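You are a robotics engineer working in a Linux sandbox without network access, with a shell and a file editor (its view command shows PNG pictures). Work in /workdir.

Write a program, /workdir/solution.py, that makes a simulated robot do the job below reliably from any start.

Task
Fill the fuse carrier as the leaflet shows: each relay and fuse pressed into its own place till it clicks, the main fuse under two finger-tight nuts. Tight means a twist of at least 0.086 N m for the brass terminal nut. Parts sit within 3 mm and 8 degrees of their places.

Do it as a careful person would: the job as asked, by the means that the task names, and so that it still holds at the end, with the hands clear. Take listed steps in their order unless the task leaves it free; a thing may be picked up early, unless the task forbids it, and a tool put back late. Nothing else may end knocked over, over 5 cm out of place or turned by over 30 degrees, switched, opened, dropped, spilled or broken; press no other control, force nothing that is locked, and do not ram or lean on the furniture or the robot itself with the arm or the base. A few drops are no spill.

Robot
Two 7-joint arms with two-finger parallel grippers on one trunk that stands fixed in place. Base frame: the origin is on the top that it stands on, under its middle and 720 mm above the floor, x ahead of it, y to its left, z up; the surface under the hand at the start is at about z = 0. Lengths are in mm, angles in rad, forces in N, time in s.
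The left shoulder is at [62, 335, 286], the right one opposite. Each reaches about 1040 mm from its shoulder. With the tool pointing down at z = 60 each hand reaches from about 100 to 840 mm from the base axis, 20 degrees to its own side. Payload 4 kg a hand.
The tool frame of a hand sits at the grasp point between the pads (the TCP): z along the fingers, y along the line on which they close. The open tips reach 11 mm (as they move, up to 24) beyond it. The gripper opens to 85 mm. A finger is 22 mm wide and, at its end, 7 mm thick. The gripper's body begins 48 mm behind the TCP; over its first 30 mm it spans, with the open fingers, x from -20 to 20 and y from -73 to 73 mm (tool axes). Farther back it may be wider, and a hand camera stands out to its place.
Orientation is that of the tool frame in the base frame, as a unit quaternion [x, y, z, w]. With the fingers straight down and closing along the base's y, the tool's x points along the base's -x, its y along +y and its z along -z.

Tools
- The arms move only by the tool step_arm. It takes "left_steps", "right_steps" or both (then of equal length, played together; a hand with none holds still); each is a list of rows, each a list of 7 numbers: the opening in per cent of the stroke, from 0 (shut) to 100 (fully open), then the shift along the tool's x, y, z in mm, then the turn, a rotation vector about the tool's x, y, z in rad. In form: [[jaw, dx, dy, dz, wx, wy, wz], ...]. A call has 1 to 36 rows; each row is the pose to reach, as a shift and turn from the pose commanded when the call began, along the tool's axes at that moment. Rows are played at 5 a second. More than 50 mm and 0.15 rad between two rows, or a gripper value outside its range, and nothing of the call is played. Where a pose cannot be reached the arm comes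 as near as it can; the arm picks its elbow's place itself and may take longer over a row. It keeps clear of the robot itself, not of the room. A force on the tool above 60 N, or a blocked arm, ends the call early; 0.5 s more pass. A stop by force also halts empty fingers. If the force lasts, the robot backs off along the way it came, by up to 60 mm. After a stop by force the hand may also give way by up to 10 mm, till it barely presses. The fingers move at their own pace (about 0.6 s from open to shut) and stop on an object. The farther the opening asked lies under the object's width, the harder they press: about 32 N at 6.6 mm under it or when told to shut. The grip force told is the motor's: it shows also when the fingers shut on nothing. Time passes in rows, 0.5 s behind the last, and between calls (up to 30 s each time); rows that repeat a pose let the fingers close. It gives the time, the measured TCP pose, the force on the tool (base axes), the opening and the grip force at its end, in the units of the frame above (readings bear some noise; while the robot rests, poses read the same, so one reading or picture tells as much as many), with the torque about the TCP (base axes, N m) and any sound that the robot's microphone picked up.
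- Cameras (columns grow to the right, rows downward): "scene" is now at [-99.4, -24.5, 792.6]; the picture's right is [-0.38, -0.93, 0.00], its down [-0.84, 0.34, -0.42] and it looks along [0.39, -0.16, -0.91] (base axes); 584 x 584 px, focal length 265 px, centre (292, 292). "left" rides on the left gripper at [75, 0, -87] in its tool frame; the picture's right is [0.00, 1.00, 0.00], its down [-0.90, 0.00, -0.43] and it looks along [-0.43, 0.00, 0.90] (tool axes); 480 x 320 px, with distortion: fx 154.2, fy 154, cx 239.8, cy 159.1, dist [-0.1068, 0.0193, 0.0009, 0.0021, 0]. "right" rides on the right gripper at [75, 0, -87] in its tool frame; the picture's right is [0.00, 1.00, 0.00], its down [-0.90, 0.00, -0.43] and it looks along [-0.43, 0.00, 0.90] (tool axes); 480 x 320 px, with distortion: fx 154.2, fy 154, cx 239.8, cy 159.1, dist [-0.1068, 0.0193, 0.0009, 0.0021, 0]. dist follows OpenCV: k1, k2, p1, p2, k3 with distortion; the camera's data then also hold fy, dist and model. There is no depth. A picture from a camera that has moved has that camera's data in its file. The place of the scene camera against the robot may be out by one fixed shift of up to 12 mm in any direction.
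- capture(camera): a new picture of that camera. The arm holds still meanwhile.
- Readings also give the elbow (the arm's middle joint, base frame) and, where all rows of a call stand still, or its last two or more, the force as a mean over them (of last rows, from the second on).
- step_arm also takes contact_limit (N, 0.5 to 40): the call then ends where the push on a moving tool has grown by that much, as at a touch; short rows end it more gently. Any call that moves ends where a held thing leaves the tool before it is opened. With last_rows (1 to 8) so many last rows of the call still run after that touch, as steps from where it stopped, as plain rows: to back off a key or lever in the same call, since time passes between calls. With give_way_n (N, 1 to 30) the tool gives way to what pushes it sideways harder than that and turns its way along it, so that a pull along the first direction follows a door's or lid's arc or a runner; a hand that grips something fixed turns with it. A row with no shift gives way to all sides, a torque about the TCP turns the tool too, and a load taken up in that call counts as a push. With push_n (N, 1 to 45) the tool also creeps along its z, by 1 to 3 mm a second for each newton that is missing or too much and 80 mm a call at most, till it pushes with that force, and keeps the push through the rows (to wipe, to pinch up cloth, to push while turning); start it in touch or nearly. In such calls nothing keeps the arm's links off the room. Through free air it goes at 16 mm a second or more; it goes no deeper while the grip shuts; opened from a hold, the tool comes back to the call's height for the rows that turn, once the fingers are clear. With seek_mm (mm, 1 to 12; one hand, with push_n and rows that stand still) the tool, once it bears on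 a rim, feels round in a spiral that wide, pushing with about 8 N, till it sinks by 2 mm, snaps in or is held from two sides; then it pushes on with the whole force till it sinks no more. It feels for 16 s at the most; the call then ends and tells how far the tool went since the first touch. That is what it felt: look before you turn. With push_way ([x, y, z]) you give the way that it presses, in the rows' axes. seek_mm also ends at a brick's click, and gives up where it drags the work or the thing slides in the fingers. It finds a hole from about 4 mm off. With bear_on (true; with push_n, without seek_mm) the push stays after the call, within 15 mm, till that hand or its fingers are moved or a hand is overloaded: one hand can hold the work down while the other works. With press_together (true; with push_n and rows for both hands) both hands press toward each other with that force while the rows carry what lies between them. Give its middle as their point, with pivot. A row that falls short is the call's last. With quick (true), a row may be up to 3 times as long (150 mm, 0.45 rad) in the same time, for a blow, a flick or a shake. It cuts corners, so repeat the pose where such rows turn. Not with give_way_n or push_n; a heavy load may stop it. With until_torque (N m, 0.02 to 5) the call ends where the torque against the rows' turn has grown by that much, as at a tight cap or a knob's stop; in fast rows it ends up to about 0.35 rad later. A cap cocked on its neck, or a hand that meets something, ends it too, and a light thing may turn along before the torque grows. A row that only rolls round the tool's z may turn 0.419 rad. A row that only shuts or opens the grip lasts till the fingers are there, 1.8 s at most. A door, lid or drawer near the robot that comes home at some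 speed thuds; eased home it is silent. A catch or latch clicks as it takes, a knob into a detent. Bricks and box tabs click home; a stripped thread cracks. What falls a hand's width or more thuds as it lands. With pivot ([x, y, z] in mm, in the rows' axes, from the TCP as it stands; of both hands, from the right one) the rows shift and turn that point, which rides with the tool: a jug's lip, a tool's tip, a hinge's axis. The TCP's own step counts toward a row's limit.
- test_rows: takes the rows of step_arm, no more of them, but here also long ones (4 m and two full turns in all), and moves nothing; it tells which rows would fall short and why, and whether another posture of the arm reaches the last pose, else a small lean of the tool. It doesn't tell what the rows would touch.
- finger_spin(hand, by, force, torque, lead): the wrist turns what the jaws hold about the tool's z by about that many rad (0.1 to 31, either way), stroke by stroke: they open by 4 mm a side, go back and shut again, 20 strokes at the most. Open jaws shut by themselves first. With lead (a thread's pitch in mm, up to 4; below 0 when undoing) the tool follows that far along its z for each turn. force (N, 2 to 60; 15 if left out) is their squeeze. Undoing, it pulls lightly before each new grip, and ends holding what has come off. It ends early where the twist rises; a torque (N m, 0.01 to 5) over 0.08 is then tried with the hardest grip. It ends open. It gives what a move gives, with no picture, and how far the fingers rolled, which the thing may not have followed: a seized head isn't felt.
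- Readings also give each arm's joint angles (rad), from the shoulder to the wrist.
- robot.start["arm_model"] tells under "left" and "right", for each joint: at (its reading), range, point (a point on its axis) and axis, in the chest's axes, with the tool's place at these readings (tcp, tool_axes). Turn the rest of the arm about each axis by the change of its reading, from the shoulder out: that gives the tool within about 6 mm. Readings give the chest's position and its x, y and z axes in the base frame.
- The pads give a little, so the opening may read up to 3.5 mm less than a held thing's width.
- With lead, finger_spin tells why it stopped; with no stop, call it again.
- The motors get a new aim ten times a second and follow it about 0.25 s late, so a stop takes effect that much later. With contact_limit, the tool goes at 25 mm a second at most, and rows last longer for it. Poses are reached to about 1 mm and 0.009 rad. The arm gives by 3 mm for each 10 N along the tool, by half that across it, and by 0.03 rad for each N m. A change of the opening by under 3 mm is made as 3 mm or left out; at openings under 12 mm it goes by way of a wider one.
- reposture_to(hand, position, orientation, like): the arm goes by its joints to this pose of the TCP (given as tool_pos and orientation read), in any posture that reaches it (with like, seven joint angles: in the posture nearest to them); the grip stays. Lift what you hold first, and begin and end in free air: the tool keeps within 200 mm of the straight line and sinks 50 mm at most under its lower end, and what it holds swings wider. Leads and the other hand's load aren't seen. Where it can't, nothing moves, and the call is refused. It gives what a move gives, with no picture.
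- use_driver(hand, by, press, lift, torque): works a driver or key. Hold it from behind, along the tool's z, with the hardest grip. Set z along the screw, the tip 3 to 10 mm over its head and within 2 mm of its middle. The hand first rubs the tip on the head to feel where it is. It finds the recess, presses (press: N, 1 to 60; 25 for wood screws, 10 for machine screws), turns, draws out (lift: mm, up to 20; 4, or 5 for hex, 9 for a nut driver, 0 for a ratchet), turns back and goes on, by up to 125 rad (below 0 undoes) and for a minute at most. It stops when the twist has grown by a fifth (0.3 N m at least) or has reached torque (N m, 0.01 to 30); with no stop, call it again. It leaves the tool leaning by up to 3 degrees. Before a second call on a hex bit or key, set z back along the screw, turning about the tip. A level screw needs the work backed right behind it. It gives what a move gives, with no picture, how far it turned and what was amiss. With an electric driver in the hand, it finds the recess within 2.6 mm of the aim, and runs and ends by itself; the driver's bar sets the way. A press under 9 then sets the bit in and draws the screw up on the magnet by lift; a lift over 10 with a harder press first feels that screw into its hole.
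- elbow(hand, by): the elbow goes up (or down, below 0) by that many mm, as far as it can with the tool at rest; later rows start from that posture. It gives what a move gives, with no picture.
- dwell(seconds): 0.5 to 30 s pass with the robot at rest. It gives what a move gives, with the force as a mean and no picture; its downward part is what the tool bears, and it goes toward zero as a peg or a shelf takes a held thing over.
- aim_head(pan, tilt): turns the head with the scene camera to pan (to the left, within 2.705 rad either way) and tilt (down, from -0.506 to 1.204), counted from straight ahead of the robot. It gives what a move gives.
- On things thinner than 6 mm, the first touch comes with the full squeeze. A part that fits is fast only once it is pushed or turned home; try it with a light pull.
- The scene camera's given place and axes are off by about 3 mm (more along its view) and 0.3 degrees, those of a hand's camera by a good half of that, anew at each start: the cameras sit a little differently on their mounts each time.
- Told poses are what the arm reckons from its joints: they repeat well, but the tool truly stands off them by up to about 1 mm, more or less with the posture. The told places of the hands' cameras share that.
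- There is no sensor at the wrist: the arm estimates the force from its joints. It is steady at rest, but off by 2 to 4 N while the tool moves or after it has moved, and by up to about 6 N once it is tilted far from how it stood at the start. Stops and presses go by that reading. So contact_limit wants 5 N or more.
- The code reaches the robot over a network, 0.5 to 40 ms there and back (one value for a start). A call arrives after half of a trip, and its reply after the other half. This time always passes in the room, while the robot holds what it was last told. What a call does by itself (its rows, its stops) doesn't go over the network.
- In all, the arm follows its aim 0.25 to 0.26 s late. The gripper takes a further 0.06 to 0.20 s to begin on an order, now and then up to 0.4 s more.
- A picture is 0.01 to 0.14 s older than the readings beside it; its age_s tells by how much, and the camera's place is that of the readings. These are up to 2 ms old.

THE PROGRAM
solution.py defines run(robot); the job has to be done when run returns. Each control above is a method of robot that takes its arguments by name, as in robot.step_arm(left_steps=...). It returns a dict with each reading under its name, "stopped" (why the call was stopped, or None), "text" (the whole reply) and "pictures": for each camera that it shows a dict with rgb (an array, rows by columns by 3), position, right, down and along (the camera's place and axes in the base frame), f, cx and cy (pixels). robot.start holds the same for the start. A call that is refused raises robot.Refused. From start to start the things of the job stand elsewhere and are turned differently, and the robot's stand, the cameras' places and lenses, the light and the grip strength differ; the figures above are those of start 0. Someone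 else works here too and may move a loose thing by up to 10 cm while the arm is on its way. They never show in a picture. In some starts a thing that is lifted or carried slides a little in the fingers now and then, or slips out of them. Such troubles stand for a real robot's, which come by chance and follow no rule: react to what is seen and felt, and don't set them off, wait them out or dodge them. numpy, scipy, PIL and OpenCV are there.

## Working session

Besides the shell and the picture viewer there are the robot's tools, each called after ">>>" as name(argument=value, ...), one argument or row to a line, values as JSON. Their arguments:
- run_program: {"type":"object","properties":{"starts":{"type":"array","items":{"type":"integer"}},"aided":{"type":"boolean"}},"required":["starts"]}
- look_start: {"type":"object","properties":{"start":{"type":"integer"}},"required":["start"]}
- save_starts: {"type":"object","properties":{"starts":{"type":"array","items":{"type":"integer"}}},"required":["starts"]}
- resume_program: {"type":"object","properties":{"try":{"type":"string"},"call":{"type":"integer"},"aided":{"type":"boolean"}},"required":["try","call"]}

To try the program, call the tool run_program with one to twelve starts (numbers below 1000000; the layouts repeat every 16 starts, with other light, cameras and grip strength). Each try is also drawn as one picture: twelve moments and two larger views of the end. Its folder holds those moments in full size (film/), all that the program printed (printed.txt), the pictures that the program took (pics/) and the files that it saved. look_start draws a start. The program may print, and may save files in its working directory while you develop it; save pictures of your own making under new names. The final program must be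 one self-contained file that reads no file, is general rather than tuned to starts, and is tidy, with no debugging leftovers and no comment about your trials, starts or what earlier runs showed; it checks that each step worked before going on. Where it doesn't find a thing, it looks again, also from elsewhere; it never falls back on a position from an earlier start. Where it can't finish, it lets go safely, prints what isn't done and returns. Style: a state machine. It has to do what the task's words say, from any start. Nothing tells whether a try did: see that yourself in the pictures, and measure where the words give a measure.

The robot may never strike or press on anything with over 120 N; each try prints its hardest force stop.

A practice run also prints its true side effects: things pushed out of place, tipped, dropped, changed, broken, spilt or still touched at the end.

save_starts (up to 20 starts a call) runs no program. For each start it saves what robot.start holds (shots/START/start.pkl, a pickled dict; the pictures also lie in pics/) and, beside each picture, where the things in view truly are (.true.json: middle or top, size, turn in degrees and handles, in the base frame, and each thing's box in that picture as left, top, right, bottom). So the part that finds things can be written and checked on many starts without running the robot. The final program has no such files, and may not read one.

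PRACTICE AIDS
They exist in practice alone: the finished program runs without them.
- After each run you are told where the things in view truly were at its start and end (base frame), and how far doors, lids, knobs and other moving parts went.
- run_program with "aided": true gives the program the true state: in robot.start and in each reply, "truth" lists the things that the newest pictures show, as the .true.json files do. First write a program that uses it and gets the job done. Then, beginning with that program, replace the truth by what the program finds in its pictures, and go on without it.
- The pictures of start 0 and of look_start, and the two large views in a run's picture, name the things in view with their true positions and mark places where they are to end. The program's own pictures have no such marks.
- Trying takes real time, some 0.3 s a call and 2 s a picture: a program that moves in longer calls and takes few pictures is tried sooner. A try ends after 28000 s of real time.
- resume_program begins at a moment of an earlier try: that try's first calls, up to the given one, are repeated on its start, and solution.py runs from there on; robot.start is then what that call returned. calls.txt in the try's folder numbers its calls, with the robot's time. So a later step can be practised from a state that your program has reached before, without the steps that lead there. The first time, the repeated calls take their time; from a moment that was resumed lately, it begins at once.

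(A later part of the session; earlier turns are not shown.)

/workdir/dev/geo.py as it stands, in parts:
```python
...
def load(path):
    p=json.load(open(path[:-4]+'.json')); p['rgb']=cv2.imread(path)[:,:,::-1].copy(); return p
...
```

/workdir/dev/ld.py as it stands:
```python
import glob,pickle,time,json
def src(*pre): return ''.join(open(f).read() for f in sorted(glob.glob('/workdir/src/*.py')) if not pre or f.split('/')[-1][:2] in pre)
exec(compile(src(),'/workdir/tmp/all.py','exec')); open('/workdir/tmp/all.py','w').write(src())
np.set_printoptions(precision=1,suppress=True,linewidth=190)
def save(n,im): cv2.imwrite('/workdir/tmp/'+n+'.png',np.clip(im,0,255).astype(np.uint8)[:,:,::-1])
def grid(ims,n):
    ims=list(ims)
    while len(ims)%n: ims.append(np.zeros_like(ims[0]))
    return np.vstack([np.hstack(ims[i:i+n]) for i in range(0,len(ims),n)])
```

View /workdir/start0/pics/000_scene.png

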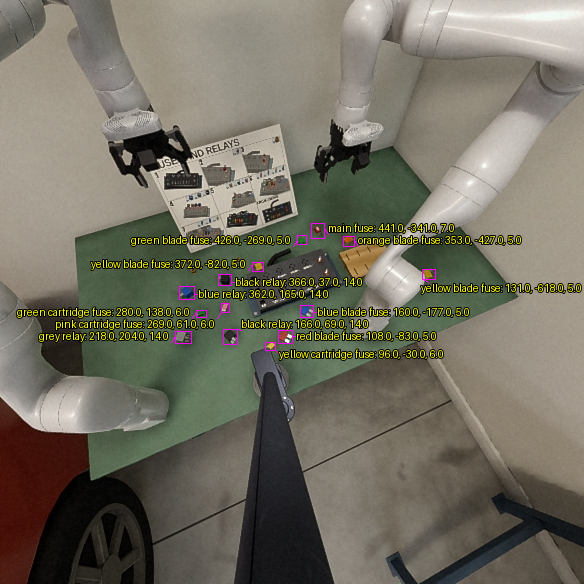

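```bash
cd /workdir; ls shots/0 shots/0/pics runs/009_start0 runs/009_start0/pics; python3 -c "
import json,glob
f=sorted(glob.glob('shots/0/pics/*scene*.true.json'))[0]
d=json.load(open(f))
print(type(d), d.keys() if isinstance(d,dict) else len(d))
for t in (d['things'] if isinstance(d,dict) else d): print(t)
"; cat runs/009_start0/printed.txt | cut -c1-220
```

```text
runs/009_start0:
calls.txt
film
film.png
pics
printed.txt
shots.pkl
solution.py

runs/009_start0/pics:
000_left.json
000_left.png
000_right.json
000_right.png
000_scene.json
000_scene.png
013_left.json
013_left.png
017_right.json
017_right.png
019_right.json
019_right.png
020_left.json
020_left.png
025_left.json
025_left.png
026_right.json
026_right.png
034_right.json
034_right.png
036_right.json
036_right.png
039_right.json
039_right.png
042_right.json
042_right.png
057_left.json
057_left.png
061_right.json
061_right.png
063_right.json
063_right.png
064_left.json
064_left.png
069_left.json
069_left.png
070_right.json
070_right.png
078_right.json
078_right.png
080_right.json
080_right.png
082_right.json
082_right.png
086_right.json
086_right.png
098_right.json
098_right.png
101_left.json
101_left.png
104_left.json
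104_left.png
105_right.json
105_right.png
109_right.json
109_right.png
110_left.json
110_left.png
117_left.json
117_left.png
120_left.json
120_left.png
122_left.json
122_left.png
125_left.json
125_left.png

shots/0:
pics
start.pkl

shots/0/pics:
000_left.json
000_left.png
000_left.true.json
000_right.json
000_right.png
000_right.true.json
000_scene.json
000_scene.png
000_scene.true.json
<class 'dict'> dict_keys(['time_s', 'things'])
{'name': 'main fuse', 'centre': [441.0, -341.0, 7.0], 'size': [19.0, 69.0, 13.0], 'yaw': 94.0, 'tilt': 0, 'foot_top_z': [0.0, 13.0], 'box': [311, 223, 324, 238]}
{'name': 'brass terminal nut', 'centre': [426.0, -29.0, 6.0], 'size': [17.0, 17.0, 11.0], 'yaw': 173.0, 'tilt': 0, 'foot_top_z': [0.0, 11.0]}
{'name': 'brass terminal nut', 'centre': [441.0, 125.0, 6.0], 'size': [17.0, 17.0, 11.0], 'yaw': -128.0, 'tilt': 0, 'foot_top_z': [0.0, 11.0]}
{'name': 'black relay', 'centre': [366.0, 37.0, 14.0], 'size': [28.0, 28.0, 37.0], 'yaw': 63.0, 'tilt': 90, 'foot_top_z': [0.0, 28.0], 'box': [218, 274, 231, 285]}
{'name': 'grey relay', 'centre': [218.0, 204.0, 14.0], 'size': [28.0, 28.0, 37.0], 'yaw': -123.0, 'tilt': 90, 'foot_top_z': [0.0, 28.0], 'box': [175, 331, 191, 343]}
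{'name': 'black relay', 'centre': [166.0, 69.0, 14.0], 'size': [28.0, 28.0, 37.0], 'yaw': -154.0, 'tilt': 90, 'foot_top_z': [0.0, 28.0], 'box': [223, 329, 237, 344]}
{'name': 'blue relay', 'centre': [362.0, 165.0, 14.0], 'size': [28.0, 28.0, 37.0], 'yaw': 109.0, 'tilt': 90, 'foot_top_z': [0.0, 28.0], 'box': [179, 286, 194, 299]}
{'name': 'pink cartridge fuse', 'centre': [269.0, 61.0, 6.0], 'size': [14.0, 12.0, 27.0], 'yaw': -125.0, 'tilt': 90, 'foot_top_z': [0.0, 12.0], 'box': [221, 303, 229, 312]}
{'name': 'green cartridge fuse', 'centre': [280.0, 138.0, 6.0], 'size': [14.0, 12.0, 27.0], 'yaw': 177.0, 'tilt': 90, 'foot_top_z': [0.0, 12.0], 'box': [196, 310, 206, 317]}
{'name': 'yellow cartridge fuse', 'centre': [96.0, -30.0, 6.0], 'size': [14.0, 12.0, 27.0], 'yaw': -159.0, 'tilt': 90, 'foot_top_z': [0.0, 12.0], 'box': [265, 342, 275, 350]}
{'name': 'yellow blade fuse', 'centre': [372.0, -82.0, 5.0], 'size': [9.0, 29.0, 34.0], 'yaw': -89.0, 'tilt': 90, 'foot_top_z': [0.0, 9.0], 'box': [252, 262, 263, 271]}
{'name': 'red blade fuse', 'centre': [108.0, -83.0, 5.0], 'size': [9.0, 29.0, 34.0], 'yaw': 40.0, 'tilt': 90, 'foot_top_z': [0.0, 9.0], 'box': [278, 330, 292, 343]}
{'name': 'orange blade fuse', 'centre': [353.0, -427.0, 5.0], 'size': [9.0, 29.0, 34.0], 'yaw': 11.0, 'tilt': 90, 'foot_top_z': [0.0, 9.0], 'box': [343, 236, 354, 246]}
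{'name': 'yellow blade fuse', 'centre': [131.0, -618.0, 5.0], 'size': [9.0, 29.0, 34.0], 'yaw': -96.0, 'tilt': 90, 'foot_top_z': [0.0, 9.0], 'box': [422, 269, 435, 279]}
{'name': 'blue blade fuse', 'centre': [160.0, -177.0, 5.0], 'size': [9.0, 29.0, 34.0], 'yaw': -143.0, 'tilt': 90, 'foot_top_z': [0.0, 9.0], 'box': [300, 305, 313, 317]}
{'name': 'green blade fuse', 'centre': [426.0, -269.0, 5.0], 'size': [9.0, 29.0, 34.0], 'yaw': -16.0, 'tilt': 90, 'foot_top_z': [0.0, 9.0], 'box': [297, 235, 306, 244]}
== blue relay
  repo right dq 0.1 minz 280 maxx 405 40 1.0s 
  repo left dq 4.8 minz 180 maxx 456 40 8.8s 
grip l [362.1 165.1  30.4] e [0.1 0.1 0.5] 3mr F [ 0.1 -0.3  0. ] gap 28.0 31.3
  repo left dq 2.4 minz 150 maxx 380 25 6.7s 40 4.5s 
H l [379.9  -4.2 219.4] e [-0.1 -0.1 -0.6] 3mr F [-4.6 -2.1 -1.2] gap 28.0 31.4
   q err [0.01, 0.0, 0.01, 0.0, -0.0, 0.01, 0.0]
[([379.0, -20.0, 220.0], 90.0, 1)]
  repo right dq 1.1 minz 301 maxx 380 40 5.6s 
B in r [379.6 -20.6 241.6] e [-0.4 -0.6  0.2] 5mr F [-0.3 -0.9  1.2] gap 39.6 0.1
B grip r [379.6 -20.4 241.7] e [-0.4 -0.4  0.3] 5mr F [-0.3 -0.6  2.4] gap 28.0 31.9
 l [380.1  -4.3 219.4] e [ 0.1 -0.2 -0.6] 0mr F [-4.9 -2.8 -1.9] gap 28.0 31.7
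free r [379.6 -20.5 241.5] e [-0.4 -0.5  0.1] 5mr F [-0.2 -0.7  1.3] gap 28.0 31.7
A out l [380.   55.9 219.8] e [ 0.   0.  -0.2] 0mr F [-1.3 -3.2 -1.4] gap 44.0 0.0
[([379.0, -20.0, 219.0], 90.0, 1)]
  repo left dq 2.3 minz 160 maxx 380 27 5.0s 40 3.3s 
  repo right dq 2.8 minz 200 maxx 381 40 7.9s 
over r [ 312.6 -232.7   86.1] e [-0.2 -0.2  0.2] 3mr F [ 0.2 -0.2  1.1] gap 28.0 31.7
[([312.0, -233.0, 61.0], -90.0, 0)]
touch r [ 313.1 -233.2   80.3] e [ 0.3 -0.7 13.4] 3mr F [ 0.2 -0.7  1.6] gap 28.0 31.6 stopped in row 6 (right hand): the force on the tool changed by as much as was asked; the commanded pose now lies on the row's line, 
[([313.0, -233.0, 55.0], -90.0, 0)]
seek r [ 312.7 -231.6   75. ] e [-0.4  1.6 -5.3] 42mr F [ 1.  -0.4  1.5] gap 28.0 32.1 the right tool went since the first touch: [-0.4, 1.5, -5.2] heard: snap stopped in row 10 (right hand): it sank and bears again, or 
[([313.0, -233.0, 50.0], -90.0, 2)]
[([313.0, -233.0, 50.0], -90.0, 3)] 83.62503838539124
== green cart
  repo right dq 2.9 minz 251 maxx 380 40 6.7s 
  repo left dq 1.8 minz 174 maxx 380 40 3.9s 
grip l [279.  125.3  25.8] e [-0.3  0.3 -0.2] 2mr F [0.1 0.  0.9] gap 14.0 32.2
  repo left dq 2.3 minz 83 maxx 500 32 8.6s 40 2.4s 
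H l [380.2   0.7 207.1] e [0.2 0.7 0.1] 0mr F [-3.6 -1.8 -3.3] gap 14.0 31.2
   q err [-0.01, 0.0, -0.01, -0.0, 0.0, 0.01, 0.0]
[([379.0, -19.0, 220.0], 0.0, 0)]
  repo right dq 4.5 minz 300 maxx 407 40 11.6s 
B in r [379.9 -20.  245.8] e [-0.1  0.  -0.2] 4mr F [0.4 0.8 0.6] gap 24.0 0.2
B grip r [379.9 -19.8 245.9] e [-0.1  0.2 -0.1] 6mr F [0.2 2.  0.2] gap 12.0 31.8
 l [379.9  -0.1 207.1] e [-0.1 -0.1  0.1] 0mr F [-3.5 -3.  -3.3] gap 14.0 32.4
free r [379.9 -20.  245.8] e [-0.1  0.  -0.2] 4mr F [0.5 0.7 0.2] gap 12.0 31.7
A out l [380.6  59.9 207.2] e [ 0.6 -0.1  0.2] 0mr F [-4.6 -5.3 -1.9] gap 30.0 0.1
[([379.0, -20.0, 219.0], 0.0, 0)]
  repo left dq 3.0 minz 195 maxx 621 28 6.7s 40 4.7s 
  repo right dq 1.5 minz 199 maxx 380 40 6.7s 
over r [272.8 -55.1  85.4] e [ 0.  -0.6 -0.1] 3mr F [1.2 0.3 1.3] gap 12.0 32.0
[([273.0, -54.0, 59.0], -90.0, 0)]
touch r [273.1 -55.1  81.3] e [ 0.3 -0.6 14.8] 3mr F [ 1.7  0.3 -0.3] gap 12.0 31.6 stopped in row 5 (right hand): the force on the tool changed by as much as was asked; the commanded pose now lies on the row's line, as 
[([273.0, -54.0, 55.0], -90.0, 0)]
seek r [273.1 -55.5  67.8] e [  0.   -0.4 -13.5] 4mr F [ 0.8 -0.2  2.7] gap 12.0 31.6 the right tool went since the first touch: [0.0, -0.5, -12.9] heard: snap stopped in row 10 (right hand): it sank and bears again, or 
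[([273.0, -55.0, 41.0], -90.0, 0)]
[([273.0, -55.0, 41.0], -90.0, 0)] 88.04015374183655
== orange
  repo left dq 0.0 minz 300 maxx 380 40 0.6s 
  repo right dq 0.8 minz 175 maxx 384 40 2.3s 
grip r [ 356.5 -426.3   25. ] e [-0.4 -0.1 -0.3] 3mr F [ 0.7 -1.4  0.3] gap 29.2 32.1
  repo right dq 2.3 minz 99 maxx 582 27 5.9s 40 3.8s 
H r [379.4  -0.7 224.3] e [-0.6  0.1  0.3] 4mr F [-0.5  0.1  0.7] gap 28.8 31.7
   q err [-0.03, 0.0, -0.04, -0.0, 0.0, 0.03, -0.0]
[([379.0, 21.0, 219.0], -90.0, 1)]
  repo left dq 1.3 minz 300 maxx 413 40 4.8s 
B in l [379.6  20.4 244.3] e [-0.4  0.4  0.3] 4mr F [-1.6 -1.8  1.9] gap 20.8 0.1
B grip l [379.7  20.7 244.3] e [-0.3  0.7  0.3] 4mr F [-1.3 -0.3  1.9] gap 9.2 32.2
 r [379.9  -1.4 223.6] e [-0.1 -0.6 -0.4] 0mr F [-0.7 -1.4  0.8] gap 28.8 31.8
free l [379.6  20.4 244.2] e [-0.4  0.4  0.2] 4mr F [-1.6 -1.2  1.8] gap 9.2 31.5
A out r [380.2 -60.9 223.8] e [ 0.2 -0.1 -0.2] 2mr F [-0.8  0.6  0.7] gap 44.8 0.1
[([380.0, 20.0, 218.0], -90.0, 1)]
  repo right dq 2.9 minz 277 maxx 633 21 7.3s 40 7.5s 
  repo left dq 1.0 minz 200 maxx 380 40 5.1s 
over l [ 237.9 -161.3   87.2] e [0.1 0.2 0. ] 3mr F [-1.   0.2  0.7] gap 8.8 31.7
[([238.0, -161.0, 61.0], -90.0, 0)]
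touch l [ 238.  -162.3   81.2] e [ 0.2 -0.8 13.7] 0mr F [-1.  -1.7  1.9] gap 8.8 31.3 stopped in row 6 (left hand): the force on the tool changed by as much as was asked; the commanded pose now lies on the row's line, as
[([238.0, -162.0, 55.0], -90.0, 0)]
seek l [ 238.3 -162.7   72.6] e [ 0.3 -0.4 -8.6] 8mr F [-1.  -2.2  2.5] gap 8.8 31.9 the left tool went since the first touch: [0.3, -0.5, -7.7] heard: snap stopped in row 10 (left hand): it sank and bears again, or is h
[([239.0, -162.0, 46.0], -90.0, 1)]
[([239.0, -162.0, 46.0], -90.0, 0)] 82.31591486930847
```

```bash
cd /workdir/dev; cat sh.py; python3 -c "
from ld import *
import glob
fs=['013_left','017_right','026_right','034_right','061_right','078_right','104_left','117_left']
ims=[cv2.imread('/workdir/runs/009_start0/pics/%s.png'%f)[:,:,::-1] for f in fs]
save('a',cv2.resize(grid(ims,2),None,fx=1.5,fy=1.5,interpolation=cv2.INTER_CUBIC))
"; python3 -c "
import pickle
for r in ('005','006','007'):
    S=pickle.load(open('/workdir/runs/%s_start0/shots.pkl'%r,'rb'))
    print(r,[(list(s[0]['pictures'].keys())[0],[round(x) for x in list(s[0]['pictures'].values())[0]['position']]) for s in S])
"
```

```text
import sys
from geo import *
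run=sys.argv[1]; idx=[int(i) for i in sys.argv[2].split(',')]; n=int(sys.argv[3]) if len(sys.argv)>3 else 4
import glob
S=pickle.load(open(glob.glob(f'../runs/{run}*/shots.pkl')[0],'rb'))
P=[list(s[0]['pictures'].values())[0] for s in S]
save('../tmp/a.png',grid([cv2.resize((255*(P[i]['rgb'][110:240,170:310]/255.)**0.75).astype(np.uint8),None,fx=2.6,fy=2.6,interpolation=cv2.INTER_CUBIC) for i in idx],n))
005 [('left', [269, -70, 204]), ('left', [269, -130, 205]), ('left', [269, -190, 204]), ('left', [269, -250, 205]), ('left', [246, -130, 226]), ('left', [285, -114, 227]), ('left', [301, -116, 226]), ('left', [98, -109, 172]), ('left', [100, -230, 171]), ('left', [354, 165, 163]), ('left', [210, 203, 163]), ('left', [273, 99, 154]), ('left', [419, -28, 156]), ('left', [364, -82, 153]), ('right', [410, -340, 164]), ('right', [321, -427, 163]), ('right', [259, -461, 182]), ('right', [368, -404, 139]), ('scene', [-100, 0, 789])]
006 [('left', [274, -69, 204]), ('left', [274, -130, 204]), ('left', [274, -190, 205]), ('left', [274, -251, 204]), ('left', [246, -160, 227]), ('left', [265, -173, 227]), ('left', [124, -200, 243]), ('left', [258, 1, 265]), ('left', [198, 166, 266]), ('left', [255, -84, 310]), ('left', [380, 199, 352]), ('left', [380, 199, 352]), ('right', [305, -60, 338]), ('left', [380, 199, 352]), ('left', [380, 199, 352]), ('right', [380, -135, 337]), ('left', [380, 199, 352]), ('right', [381, -135, 337])]
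007 [('right', [391, -344, 238]), ('right', [222, -283, 193]), ('right', [222, -282, 187]), ('right', [221, -281, 269]), ('left', [351, -20, 244]), ('left', [172, -283, 182]), ('left', [172, -283, 177]), ('left', [211, -214, 173]), ('left', [224, -209, 170]), ('left', [173, -283, 170]), ('left', [173, -283, 170]), ('left', [174, -283, 170])]
```

View /workdir/tmp/a.png

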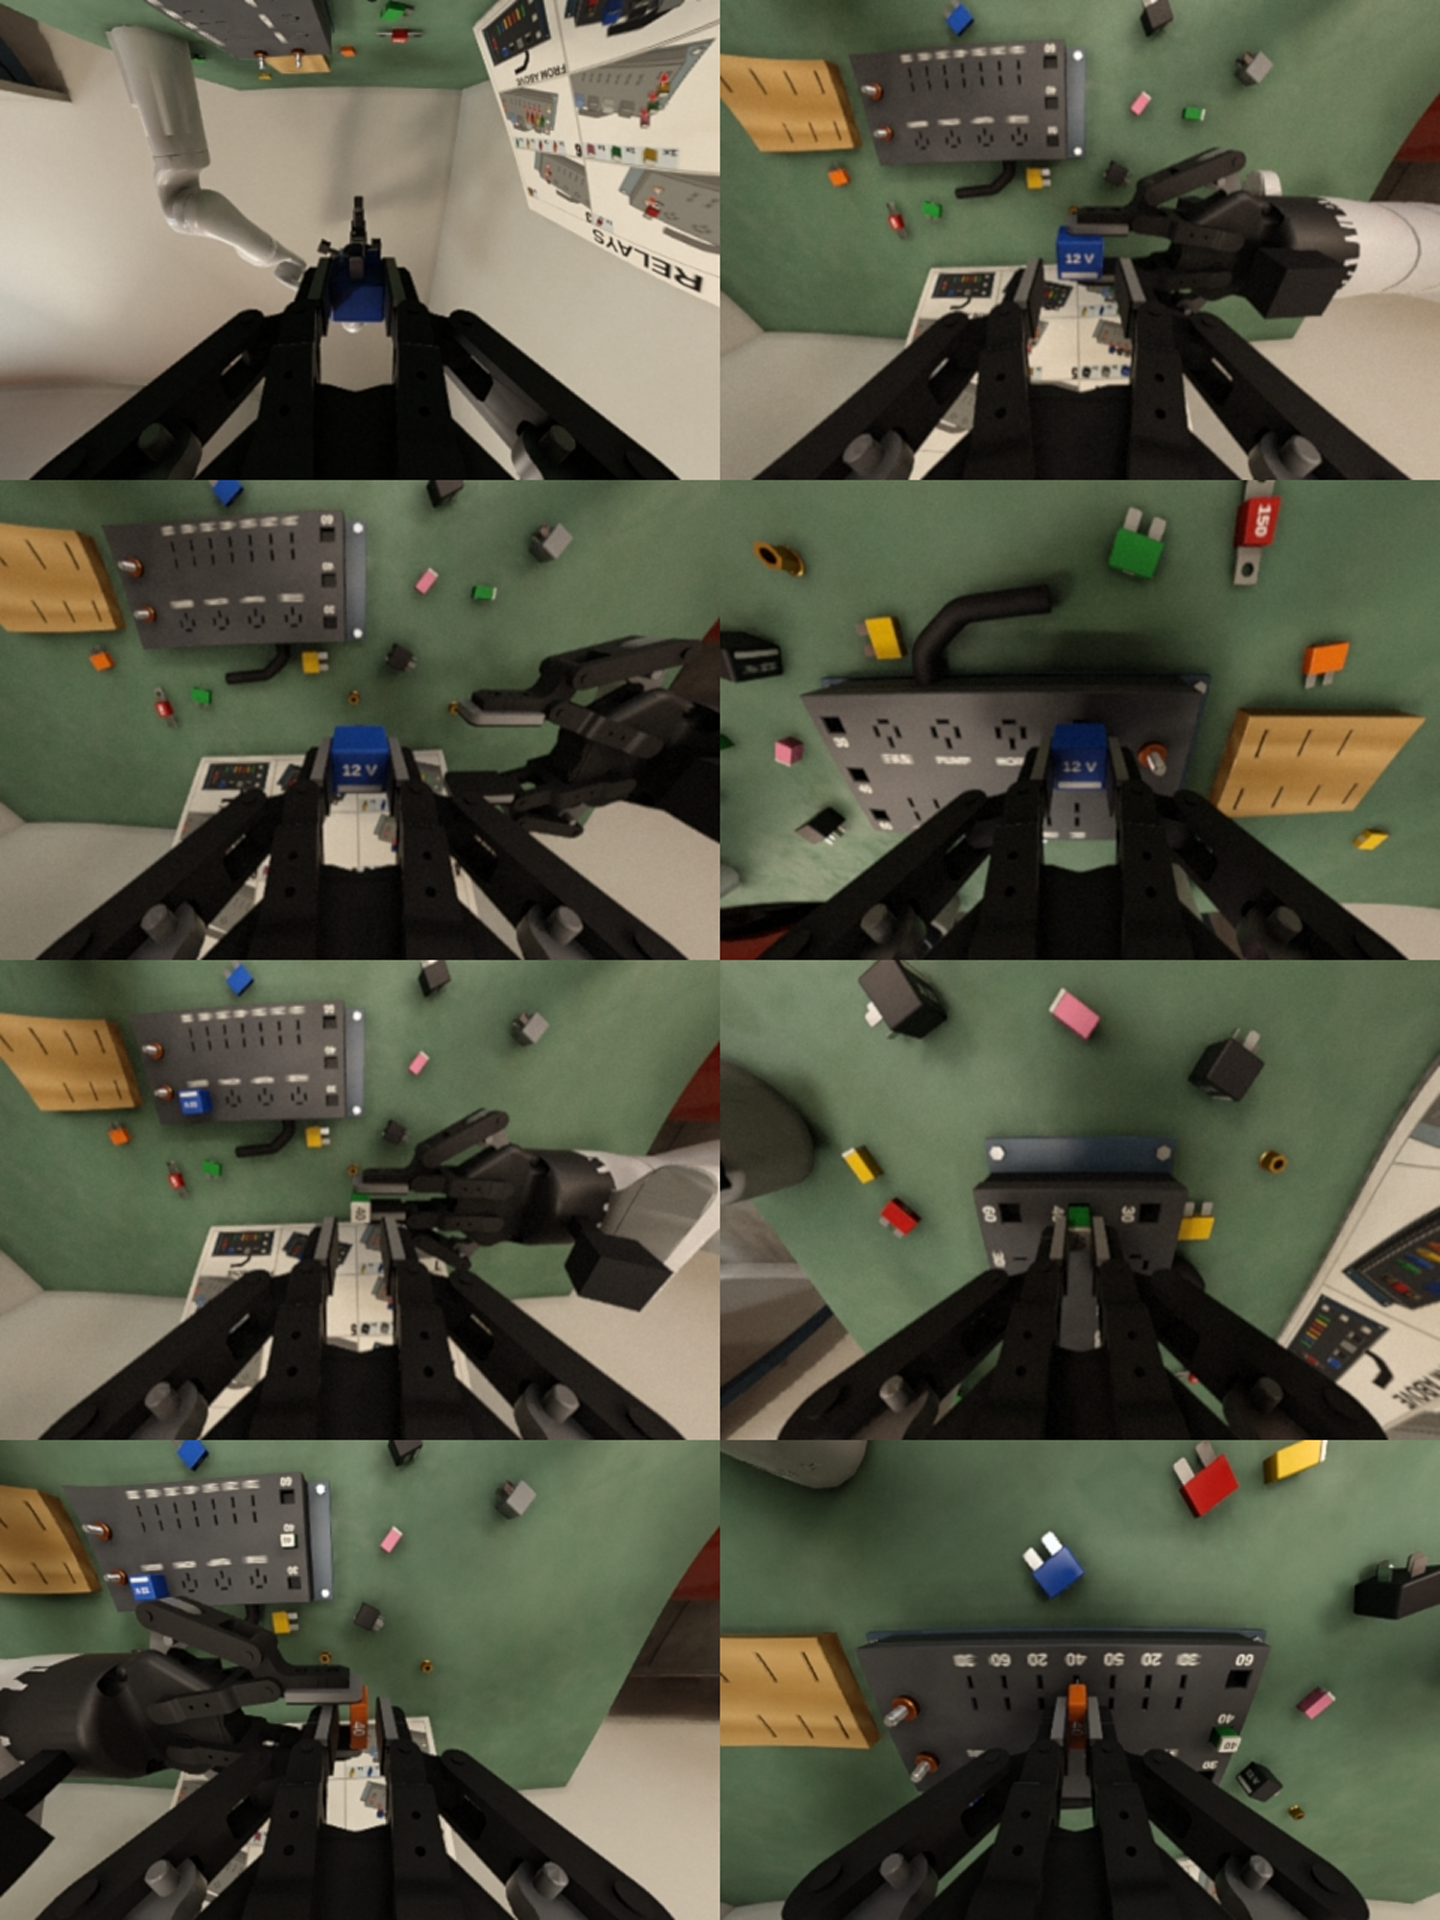

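```bash
cd /workdir; cat > solution.py <<'E'
import time,os
def run(robot):
    t=time.time(); print('t0',round(t%10000,1),os.getpid())
    def lap(n,r):
        nonlocal t; print(n,'%.1f'%(time.time()-t),r.get('clock')); t=time.time()
    rows=[[100,0,0,-40*(k%2),0,0,0] for k in range(30)]
    lap('30 rows',robot.step_arm(left_steps=rows))
    lap('30 rows both',robot.step_arm(left_steps=rows,right_steps=rows))
    lap('1 row',robot.step_arm(left_steps=[[100,0,0,0,0,0,0]]))
    lap('quick',robot.step_arm(left_steps=[[100,0,0,0,0,0,0.4*k] for k in range(1,4)],quick=True))
    lap('roll',robot.step_arm(left_steps=[[100,0,0,0,0,0,-0.4*k] for k in range(1,4)]))
    lap('cap',robot.capture(camera='left'))
    lap('cap',robot.capture(camera='scene'))
    lap('test',robot.test_rows(left_steps=rows))
    lap('head',robot.aim_head(pan=0,tilt=1.2))
    lap('dwell',robot.dwell(seconds=10))
    c=time.process_time(); x=sum(i*i for i in range(10000000)); print('cpu',time.process_time()-c,os.cpu_count())
    print('t1',round(time.time()%10000,1))
E
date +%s | tail -c 5
```

```text
9273
```

>>> run_program(
  starts=[1,2,3,4],
)

```text
start 1: the program ran to its end; ended at 28 s after 10 calls; force stops 0; side effects: none; picture: runs/010_start1/film.png
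truly, at the start (base frame, mm): main fuse middle [389.0, -37.0, 7.0], turned 142.0 degrees; brass terminal nut middle [364.0, 96.0, 6.0], turned -164.0 degrees; black relay middle [357.0, 205.0, 14.0], turned 163.0 degrees; grey relay middle [270.0, 307.0, 14.0], turned 4.0 degrees; black relay middle [213.0, 465.0, 14.0], turned -53.0 degrees; blue relay middle [401.0, 312.0, 14.0], turned 78.0 degrees; pink cartridge fuse middle [86.0, 126.0, 6.0], turned 132.0 degrees; green cartridge fuse middle [227.0, 367.0, 6.0], turned -143.0 degrees; yellow cartridge fuse middle [314.0, 363.0, 6.0], turned -177.0 degrees; green blade fuse middle [35.0, -230.0, 5.0], turned 130.0 degrees; yellow blade fuse middle [390.0, 35.0, 5.0], turned 128.0 degrees; red blade fuse middle [139.0, 83.0, 8.0], turned 169.0 degrees; orange blade fuse middle [116.0, -11.0, 5.0], turned -10.0 degrees; yellow blade fuse middle [61.0, -67.0, 5.0], turned -25.0 degrees; blue blade fuse middle [351.0, -226.0, 5.0], turned 31.0 degrees; green blade fuse middle [172.0, -79.0, 11.0], turned -74.0 degrees
truly, at the end (base frame, mm): main fuse middle [389.0, -37.0, 7.0], turned 142.0 degrees; brass terminal nut middle [364.0, 96.0, 6.0], turned -164.0 degrees; black relay middle [357.0, 205.0, 14.0], turned 163.0 degrees; grey relay middle [270.0, 307.0, 14.0], turned 4.0 degrees; black relay middle [213.0, 465.0, 14.0], turned -53.0 degrees; blue relay middle [401.0, 312.0, 14.0], turned 78.0 degrees; pink cartridge fuse middle [86.0, 126.0, 6.0], turned 132.0 degrees; green cartridge fuse middle [227.0, 367.0, 6.0], turned -143.0 degrees; yellow cartridge fuse middle [314.0, 363.0, 6.0], turned -177.0 degrees; green blade fuse middle [35.0, -230.0, 5.0], turned 130.0 degrees; yellow blade fuse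 middle [390.0, 35.0, 5.0], turned 128.0 degrees; red blade fuse middle [139.0, 83.0, 8.0], turned 169.0 degrees; orange blade fuse middle [116.0, -11.0, 5.0], turned -10.0 degrees; yellow blade fuse middle [61.0, -67.0, 5.0], turned -25.0 degrees; blue blade fuse middle [351.0, -226.0, 5.0], turned 31.0 degrees; green blade fuse middle [172.0, -79.0, 11.0], turned -74.0 degrees
t0 9333.6 1834
30 rows 6.2 6.5
30 rows both 5.6 13.1
1 row 1.1 13.8
quick 1.2 15.2
roll 1.4 16.5
cap 0.8 None
cap 0.8 None
test 0.3 None
head 0.9 17.8
dwell 7.3 28.3
cpu 0.56094196 2
t1 9359.7

start 2: the program ran to its end; ended at 32 s after 10 calls; force stops 0; side effects: none; picture: runs/010_start2/film.png
truly, at the start (base frame, mm): main fuse middle [373.0, -285.0, 7.0], turned -52.0 degrees; brass terminal nut middle [180.0, 35.0, 6.0], turned 63.0 degrees; brass terminal nut middle [389.0, 37.0, 6.0], turned -2.0 degrees; black relay middle [221.0, 221.0, 14.0], turned -37.0 degrees; grey relay middle [88.0, 45.0, 14.0], turned 70.0 degrees; black relay middle [233.0, 126.0, 14.0], turned -159.0 degrees; blue relay middle [448.0, -58.0, 14.0], turned -66.0 degrees; pink cartridge fuse middle [38.0, 106.0, 6.0], turned -90.0 degrees; green cartridge fuse middle [146.0, 2.0, 6.0], turned -177.0 degrees; yellow cartridge fuse middle [532.0, 117.0, 6.0], turned -43.0 degrees; green blade fuse middle [171.0, -90.0, 5.0], turned -129.0 degrees; yellow blade fuse middle [453.0, -172.0, 5.0], turned -6.0 degrees; red blade fuse middle [21.0, -181.0, 5.0], turned -66.0 degrees; orange blade fuse middle [372.0, -138.0, 5.0], turned 117.0 degrees; yellow blade fuse middle [135.0, -206.0, 5.0], turned -129.0 degrees; blue blade fuse middle [266.0, -474.0, 5.0], turned -90.0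 degrees
truly, at the end (base frame, mm): main fuse middle [373.0, -285.0, 7.0], turned -52.0 degrees; brass terminal nut middle [180.0, 35.0, 6.0], turned 63.0 degrees; brass terminal nut middle [389.0, 37.0, 6.0], turned -2.0 degrees; black relay middle [221.0, 221.0, 14.0], turned -37.0 degrees; grey relay middle [88.0, 45.0, 14.0], turned 70.0 degrees; black relay middle [233.0, 126.0, 14.0], turned -159.0 degrees; blue relay middle [448.0, -58.0, 14.0], turned -66.0 degrees; pink cartridge fuse middle [38.0, 106.0, 6.0], turned -90.0 degrees; green cartridge fuse middle [146.0, 2.0, 6.0], turned -177.0 degrees; yellow cartridge fuse middle [532.0, 117.0, 6.0], turned -43.0 degrees; green blade fuse middle [171.0, -90.0, 5.0], turned -129.0 degrees; yellow blade fuse middle [453.0, -172.0, 5.0], turned -6.0 degrees; red blade fuse middle [21.0, -181.0, 5.0], turned -66.0 degrees; orange blade fuse middle [372.0, -138.0, 5.0], turned 117.0 degrees; yellow blade fuse middle [135.0, -206.0, 5.0], turned -129.0 degrees; blue blade fuse middle [266.0, -474.0, 5.0], turned -90.0 degrees
t0 9336.8 1858
30 rows 4.7 6.7
30 rows both 6.8 13.9
1 row 1.6 15.4
quick 2.9 18.4
roll 1.5 19.9
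cap 1.2 None
cap 0.9 None
test 0.3 None
head 0.9 21.0
dwell 7.1 31.5
cpu 0.5780067200000001 2
t1 9365.1

start 3: the program ran to its end; ended at 29 s after 10 calls; force stops 0; side effects: none; picture: runs/010_start3/film.png
truly, at the start (base frame, mm): main fuse middle [412.0, 28.0, 7.0], turned -144.0 degrees; brass terminal nut middle [275.0, 323.0, 6.0], turned 141.0 degrees; brass terminal nut middle [199.0, 420.0, 6.0], turned -133.0 degrees; black relay middle [403.0, 227.0, 14.0], turned -138.0 degrees; grey relay middle [465.0, 374.0, 14.0], turned -140.0 degrees; black relay middle [353.0, 428.0, 14.0], turned 123.0 degrees; blue relay middle [466.0, 445.0, 14.0], turned -50.0 degrees; pink cartridge fuse middle [181.0, 317.0, 6.0], turned 69.0 degrees; green cartridge fuse middle [152.0, 377.0, 6.0], turned 36.0 degrees; yellow cartridge fuse middle [170.0, 212.0, 6.0], turned -35.0 degrees; green blade fuse middle [128.0, -30.0, 5.0], turned 168.0 degrees; yellow blade fuse middle [223.0, -278.0, 5.0], turned 104.0 degrees; red blade fuse middle [154.0, 67.0, 5.0], turned -115.0 degrees; orange blade fuse middle [393.0, -44.0, 5.0], turned 76.0 degrees; yellow blade fuse middle [91.0, -169.0, 5.0], turned 164.0 degrees; blue blade fuse middle [396.0, -107.0, 5.0], turned 167.0 degrees
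truly, at the end (base frame, mm): main fuse middle [412.0, 28.0, 7.0], turned -144.0 degrees; brass terminal nut middle [275.0, 323.0, 6.0], turned 141.0 degrees; brass terminal nut middle [199.0, 420.0, 6.0], turned -133.0 degrees; black relay middle [403.0, 227.0, 14.0], turned -138.0 degrees; grey relay middle [465.0, 374.0, 14.0], turned -140.0 degrees; black relay middle [353.0, 428.0, 14.0], turned 123.0 degrees; blue relay middle [466.0, 445.0, 14.0], turned -50.0 degrees; pink cartridge fuse middle [181.0, 317.0, 6.0], turned 69.0 degrees; green cartridge fuse middle [152.0, 377.0, 6.0], turned 36.0 degrees; yellow cartridge fuse middle [170.0, 212.0, 6.0], turned -35.0 degrees; green blade fuse middle [128.0, -30.0, 5.0], turned 168.0 degrees; yellow blade fuse middle [223.0, -278.0, 5.0], turned 104.0 degrees; red blade fuse middle [154.0, 67.0, 5.0], turned -115.0 degrees; orange blade fuse middle [393.0, -44.0, 5.0], turned 76.0 degrees; yellow blade fuse middle [91.0, -169.0, 5.0], turned 164.0 degrees; blue blade fuse middle [396.0, -107.0, 5.0], turned 167.0 degrees
t0 9336.6 1850
30 rows 5.3 6.5
30 rows both 6.1 13.2
1 row 1.0 14.0
quick 1.4 15.5
roll 1.5 17.0
cap 1.0 None
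cap 0.9 None
test 0.3 None
head 0.6 18.2
dwell 6.7 28.7
cpu 0.59171359 2
t1 9362.1

start 4: the program ran to its end; ended at 32 s after 10 calls; force stops 0; side effects: none; picture: runs/010_start4/film.png
truly, at the start (base frame, mm): main fuse middle [36.0, -626.0, 7.0], turned -54.0 degrees; brass terminal nut middle [389.0, 41.0, 6.0], turned 98.0 degrees; brass terminal nut middle [392.0, -184.0, 6.0], turned -5.0 degrees; black relay middle [77.0, 49.0, 14.0], turned -142.0 degrees; grey relay middle [304.0, -53.0, 14.0], turned -145.0 degrees; black relay middle [316.0, 66.0, 14.0], turned -89.0 degrees; blue relay middle [204.0, -15.0, 14.0], turned -13.0 degrees; pink cartridge fuse middle [100.0, -157.0, 6.0], turned 176.0 degrees; green cartridge fuse middle [48.0, -248.0, 6.0], turned -56.0 degrees; yellow cartridge fuse middle [386.0, -136.0, 6.0], turned -158.0 degrees; green blade fuse middle [146.0, -651.0, 5.0], turned 92.0 degrees; red blade fuse middle [414.0, -498.0, 5.0], turned -48.0 degrees; orange blade fuse middle [339.0, -686.0, 5.0], turned 111.0 degrees; yellow blade fuse middle [367.0, -430.0, 5.0], turned 24.0 degrees; blue blade fuse middle [156.0, -254.0, 5.0], turned 124.0 degrees; green blade fuse middle [188.0, -312.0, 8.0], turned 165.0 degrees
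truly, at the end (base frame, mm): main fuse middle [36.0, -626.0, 7.0], turned -54.0 degrees; brass terminal nut middle [389.0, 41.0, 6.0], turned 98.0 degrees; brass terminal nut middle [392.0, -184.0, 6.0], turned -5.0 degrees; black relay middle [77.0, 49.0, 14.0], turned -142.0 degrees; grey relay middle [304.0, -53.0, 14.0], turned -145.0 degrees; black relay middle [316.0, 66.0, 14.0], turned -89.0 degrees; blue relay middle [204.0, -15.0, 14.0], turned -13.0 degrees; pink cartridge fuse middle [100.0, -157.0, 6.0], turned 176.0 degrees; green cartridge fuse middle [48.0, -248.0, 6.0], turned -56.0 degrees; yellow cartridge fuse middle [386.0, -136.0, 6.0], turned -158.0 degrees; red blade fuse middle [414.0, -498.0, 5.0], turned -48.0 degrees; orange blade fuse middle [339.0, -686.0, 5.0], turned 111.0 degrees; yellow blade fuse middle [367.0, -430.0, 5.0], turned 24.0 degrees; blue blade fuse middle [156.0, -254.0, 5.0], turned 124.0 degrees; green blade fuse middle [188.0, -312.0, 8.0], turned 165.0 degrees; leaflet middle [612.0, -169.0, 133.0], turned -92.0 degrees
t0 9336.7 1854
30 rows 5.5 6.5
30 rows both 7.8 14.5
1 row 1.3 15.2
quick 3.3 18.8
roll 1.6 20.3
cap 1.3 None
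cap 0.8 None
test 0.8 None
head 0.8 21.8
dwell 7.6 32.3
cpu 0.5682415799999999 2
t1 9367.9
```

```bash
cd /workdir/dev; cat > t3.py <<'E'
from ld import *
C=pickle.load(open('carriers.pkl','rb'))
ims=[]
for s in range(16):
    st=pickle.load(open(f'../shots/{s}/start.pkl','rb'))
    c=np.array(C[s][:2]); f=lambda a:np.round(a).astype(int).tolist()
    print(s,f(c),'R edge',round(c[1]-668),'L',f(st['left_tool_pos']),f(st['left_elbow']),'R',f(st['right_tool_pos']),f(st['right_elbow']),st['head pan, tilt'],f(st['chest position']))
    if s in(3,1,4,13,10,7): ims.append(st['pictures']['scene']['rgb'])
save('a',grid(ims,3))
print(st['arm_model']['left']['range'])
import json
for s in range(16):
    for f in glob.glob(f'../shots/{s}/pics/*.true.json'):
        for t in json.load(open(f))['things']:
            if not any(k in t['name'] for k in('fuse','relay','nut')) or 'carrier' in t['name']: print(s,np.round(np.array(t['centre'][:2])-C[s][:2]),{k:v for k,v in t.items() if k!='box'})
E
python3 t3.py
```

```text
0 [273, -174] R edge -842 L [455, 62, 370] [216, 266, 671] R [405, -363, 280] [175, -578, 606] [-0.384, 1.14] [0, 0, 286]
1 [223, 78] R edge -590 L [427, 337, 320] [169, 518, 646] R [374, -40, 348] [149, -257, 691] [0.223, 1.201] [0, 0, 286]
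2 [273, -74] R edge -742 L [536, 90, 314] [291, 287, 635] R [428, -336, 301] [213, -566, 599] [-0.129, 1.108] [0, 0, 286]
3 [267, 130] R edge -538 L [464, 510, 286] [217, 333, 676] R [376, -4, 289] [169, -227, 679] [0.089, 1.134] [0, 0, 286]
4 [279, -268] R edge -936 L [459, -20, 370] [213, 173, 645] R [432, -556, 293] [200, -359, 682] [-0.585, 1.091] [0, 0, 286]
5 [279, -266] R edge -934 L [458, -44, 370] [227, 165, 635] R [345, -474, 351] [66, -337, 707] [-0.393, 1.108] [0, 0, 286]
6 [265, -72] R edge -740 L [369, 73, 354] [148, 294, 696] R [476, -264, 268] [247, -472, 636] [-0.031, 1.126] [0, 0, 286]
7 [227, -222] R edge -890 L [454, -79, 356] [230, 137, 619] R [396, -486, 286] [147, -324, 698] [-0.572, 1.072] [0, 0, 286]
8 [281, 32] R edge -636 L [412, 205, 349] [138, 354, 699] R [439, -137, 304] [205, -336, 681] [0.026, 1.201] [0, 0, 286]
9 [275, -16] R edge -684 L [428, 166, 316] [175, 340, 690] R [471, -272, 354] [233, -477, 640] [0.12, 1.112] [0, 0, 286]
10 [279, 126] R edge -542 L [426, 593, 296] [195, 394, 679] R [376, 14, 273] [177, -212, 673] [0.321, 1.201] [0, 0, 286]
11 [179, -20] R edge -688 L [414, 199, 298] [152, 349, 696] R [412, -202, 353] [182, -415, 680] [-0.298, 1.201] [0, 0, 286]
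12 [231, -220] R edge -888 L [369, -73, 358] [188, 184, 659] R [444, -493, 324] [195, -308, 684] [-0.48, 1.147] [0, 0, 286]
13 [277, 32] R edge -636 L [516, 289, 295] [276, 493, 608] R [364, -94, 369] [134, -306, 699] [0.037, 1.168] [0, 0, 286]
14 [277, -78] R edge -746 L [511, 185, 277] [271, 380, 646] R [480, -256, 334] [247, -468, 637] [-0.117, 1.096] [0, 0, 286]
15 [273, -64] R edge -732 L [426, 173, 313] [169, 340, 692] R [408, -212, 285] [176, -405, 683] [-0.11, 1.126] [0, 0, 286]
[[-3.05433, 3.05433], [-2.19911, 2.19911], [-3.05433, 3.05433], [0.03491, 2.53073], [-3.05433, 3.05433], [-2.04204, 2.04204], [-3.05433, 3.05433]]
7 [310.  58.] {'name': 'leaflet', 'centre': [537.0, -164.0, 133.0], 'size': [420.0, 193.0, 265.0], 'yaw': -88.0, 'tilt': 0, 'foot_top_z': [0.0, 265.0]}
7 [310.  58.] {'name': 'leaflet', 'centre': [537.0, -164.0, 133.0], 'size': [420.0, 193.0, 265.0], 'yaw': -88.0, 'tilt': 0, 'foot_top_z': [0.0, 265.0]}
7 [310.  58.] {'name': 'leaflet', 'centre': [537.0, -164.0, 133.0], 'size': [420.0, 193.0, 265.0], 'yaw': -88.0, 'tilt': 0, 'foot_top_z': [0.0, 265.0]}
14 [315. -47.] {'name': 'leaflet', 'centre': [592.0, -125.0, 133.0], 'size': [420.0, 193.0, 265.0], 'yaw': -91.0, 'tilt': 0, 'foot_top_z': [0.0, 265.0]}
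14 [315. -47.] {'name': 'leaflet', 'centre': [592.0, -125.0, 133.0], 'size': [420.0, 193.0, 265.0], 'yaw': -91.0, 'tilt': 0, 'foot_top_z': [0.0, 265.0]}
14 [315. -47.] {'name': 'leaflet', 'centre': [592.0, -125.0, 133.0], 'size': [420.0, 193.0, 265.0], 'yaw': -91.0, 'tilt': 0, 'foot_top_z': [0.0, 265.0]}
```

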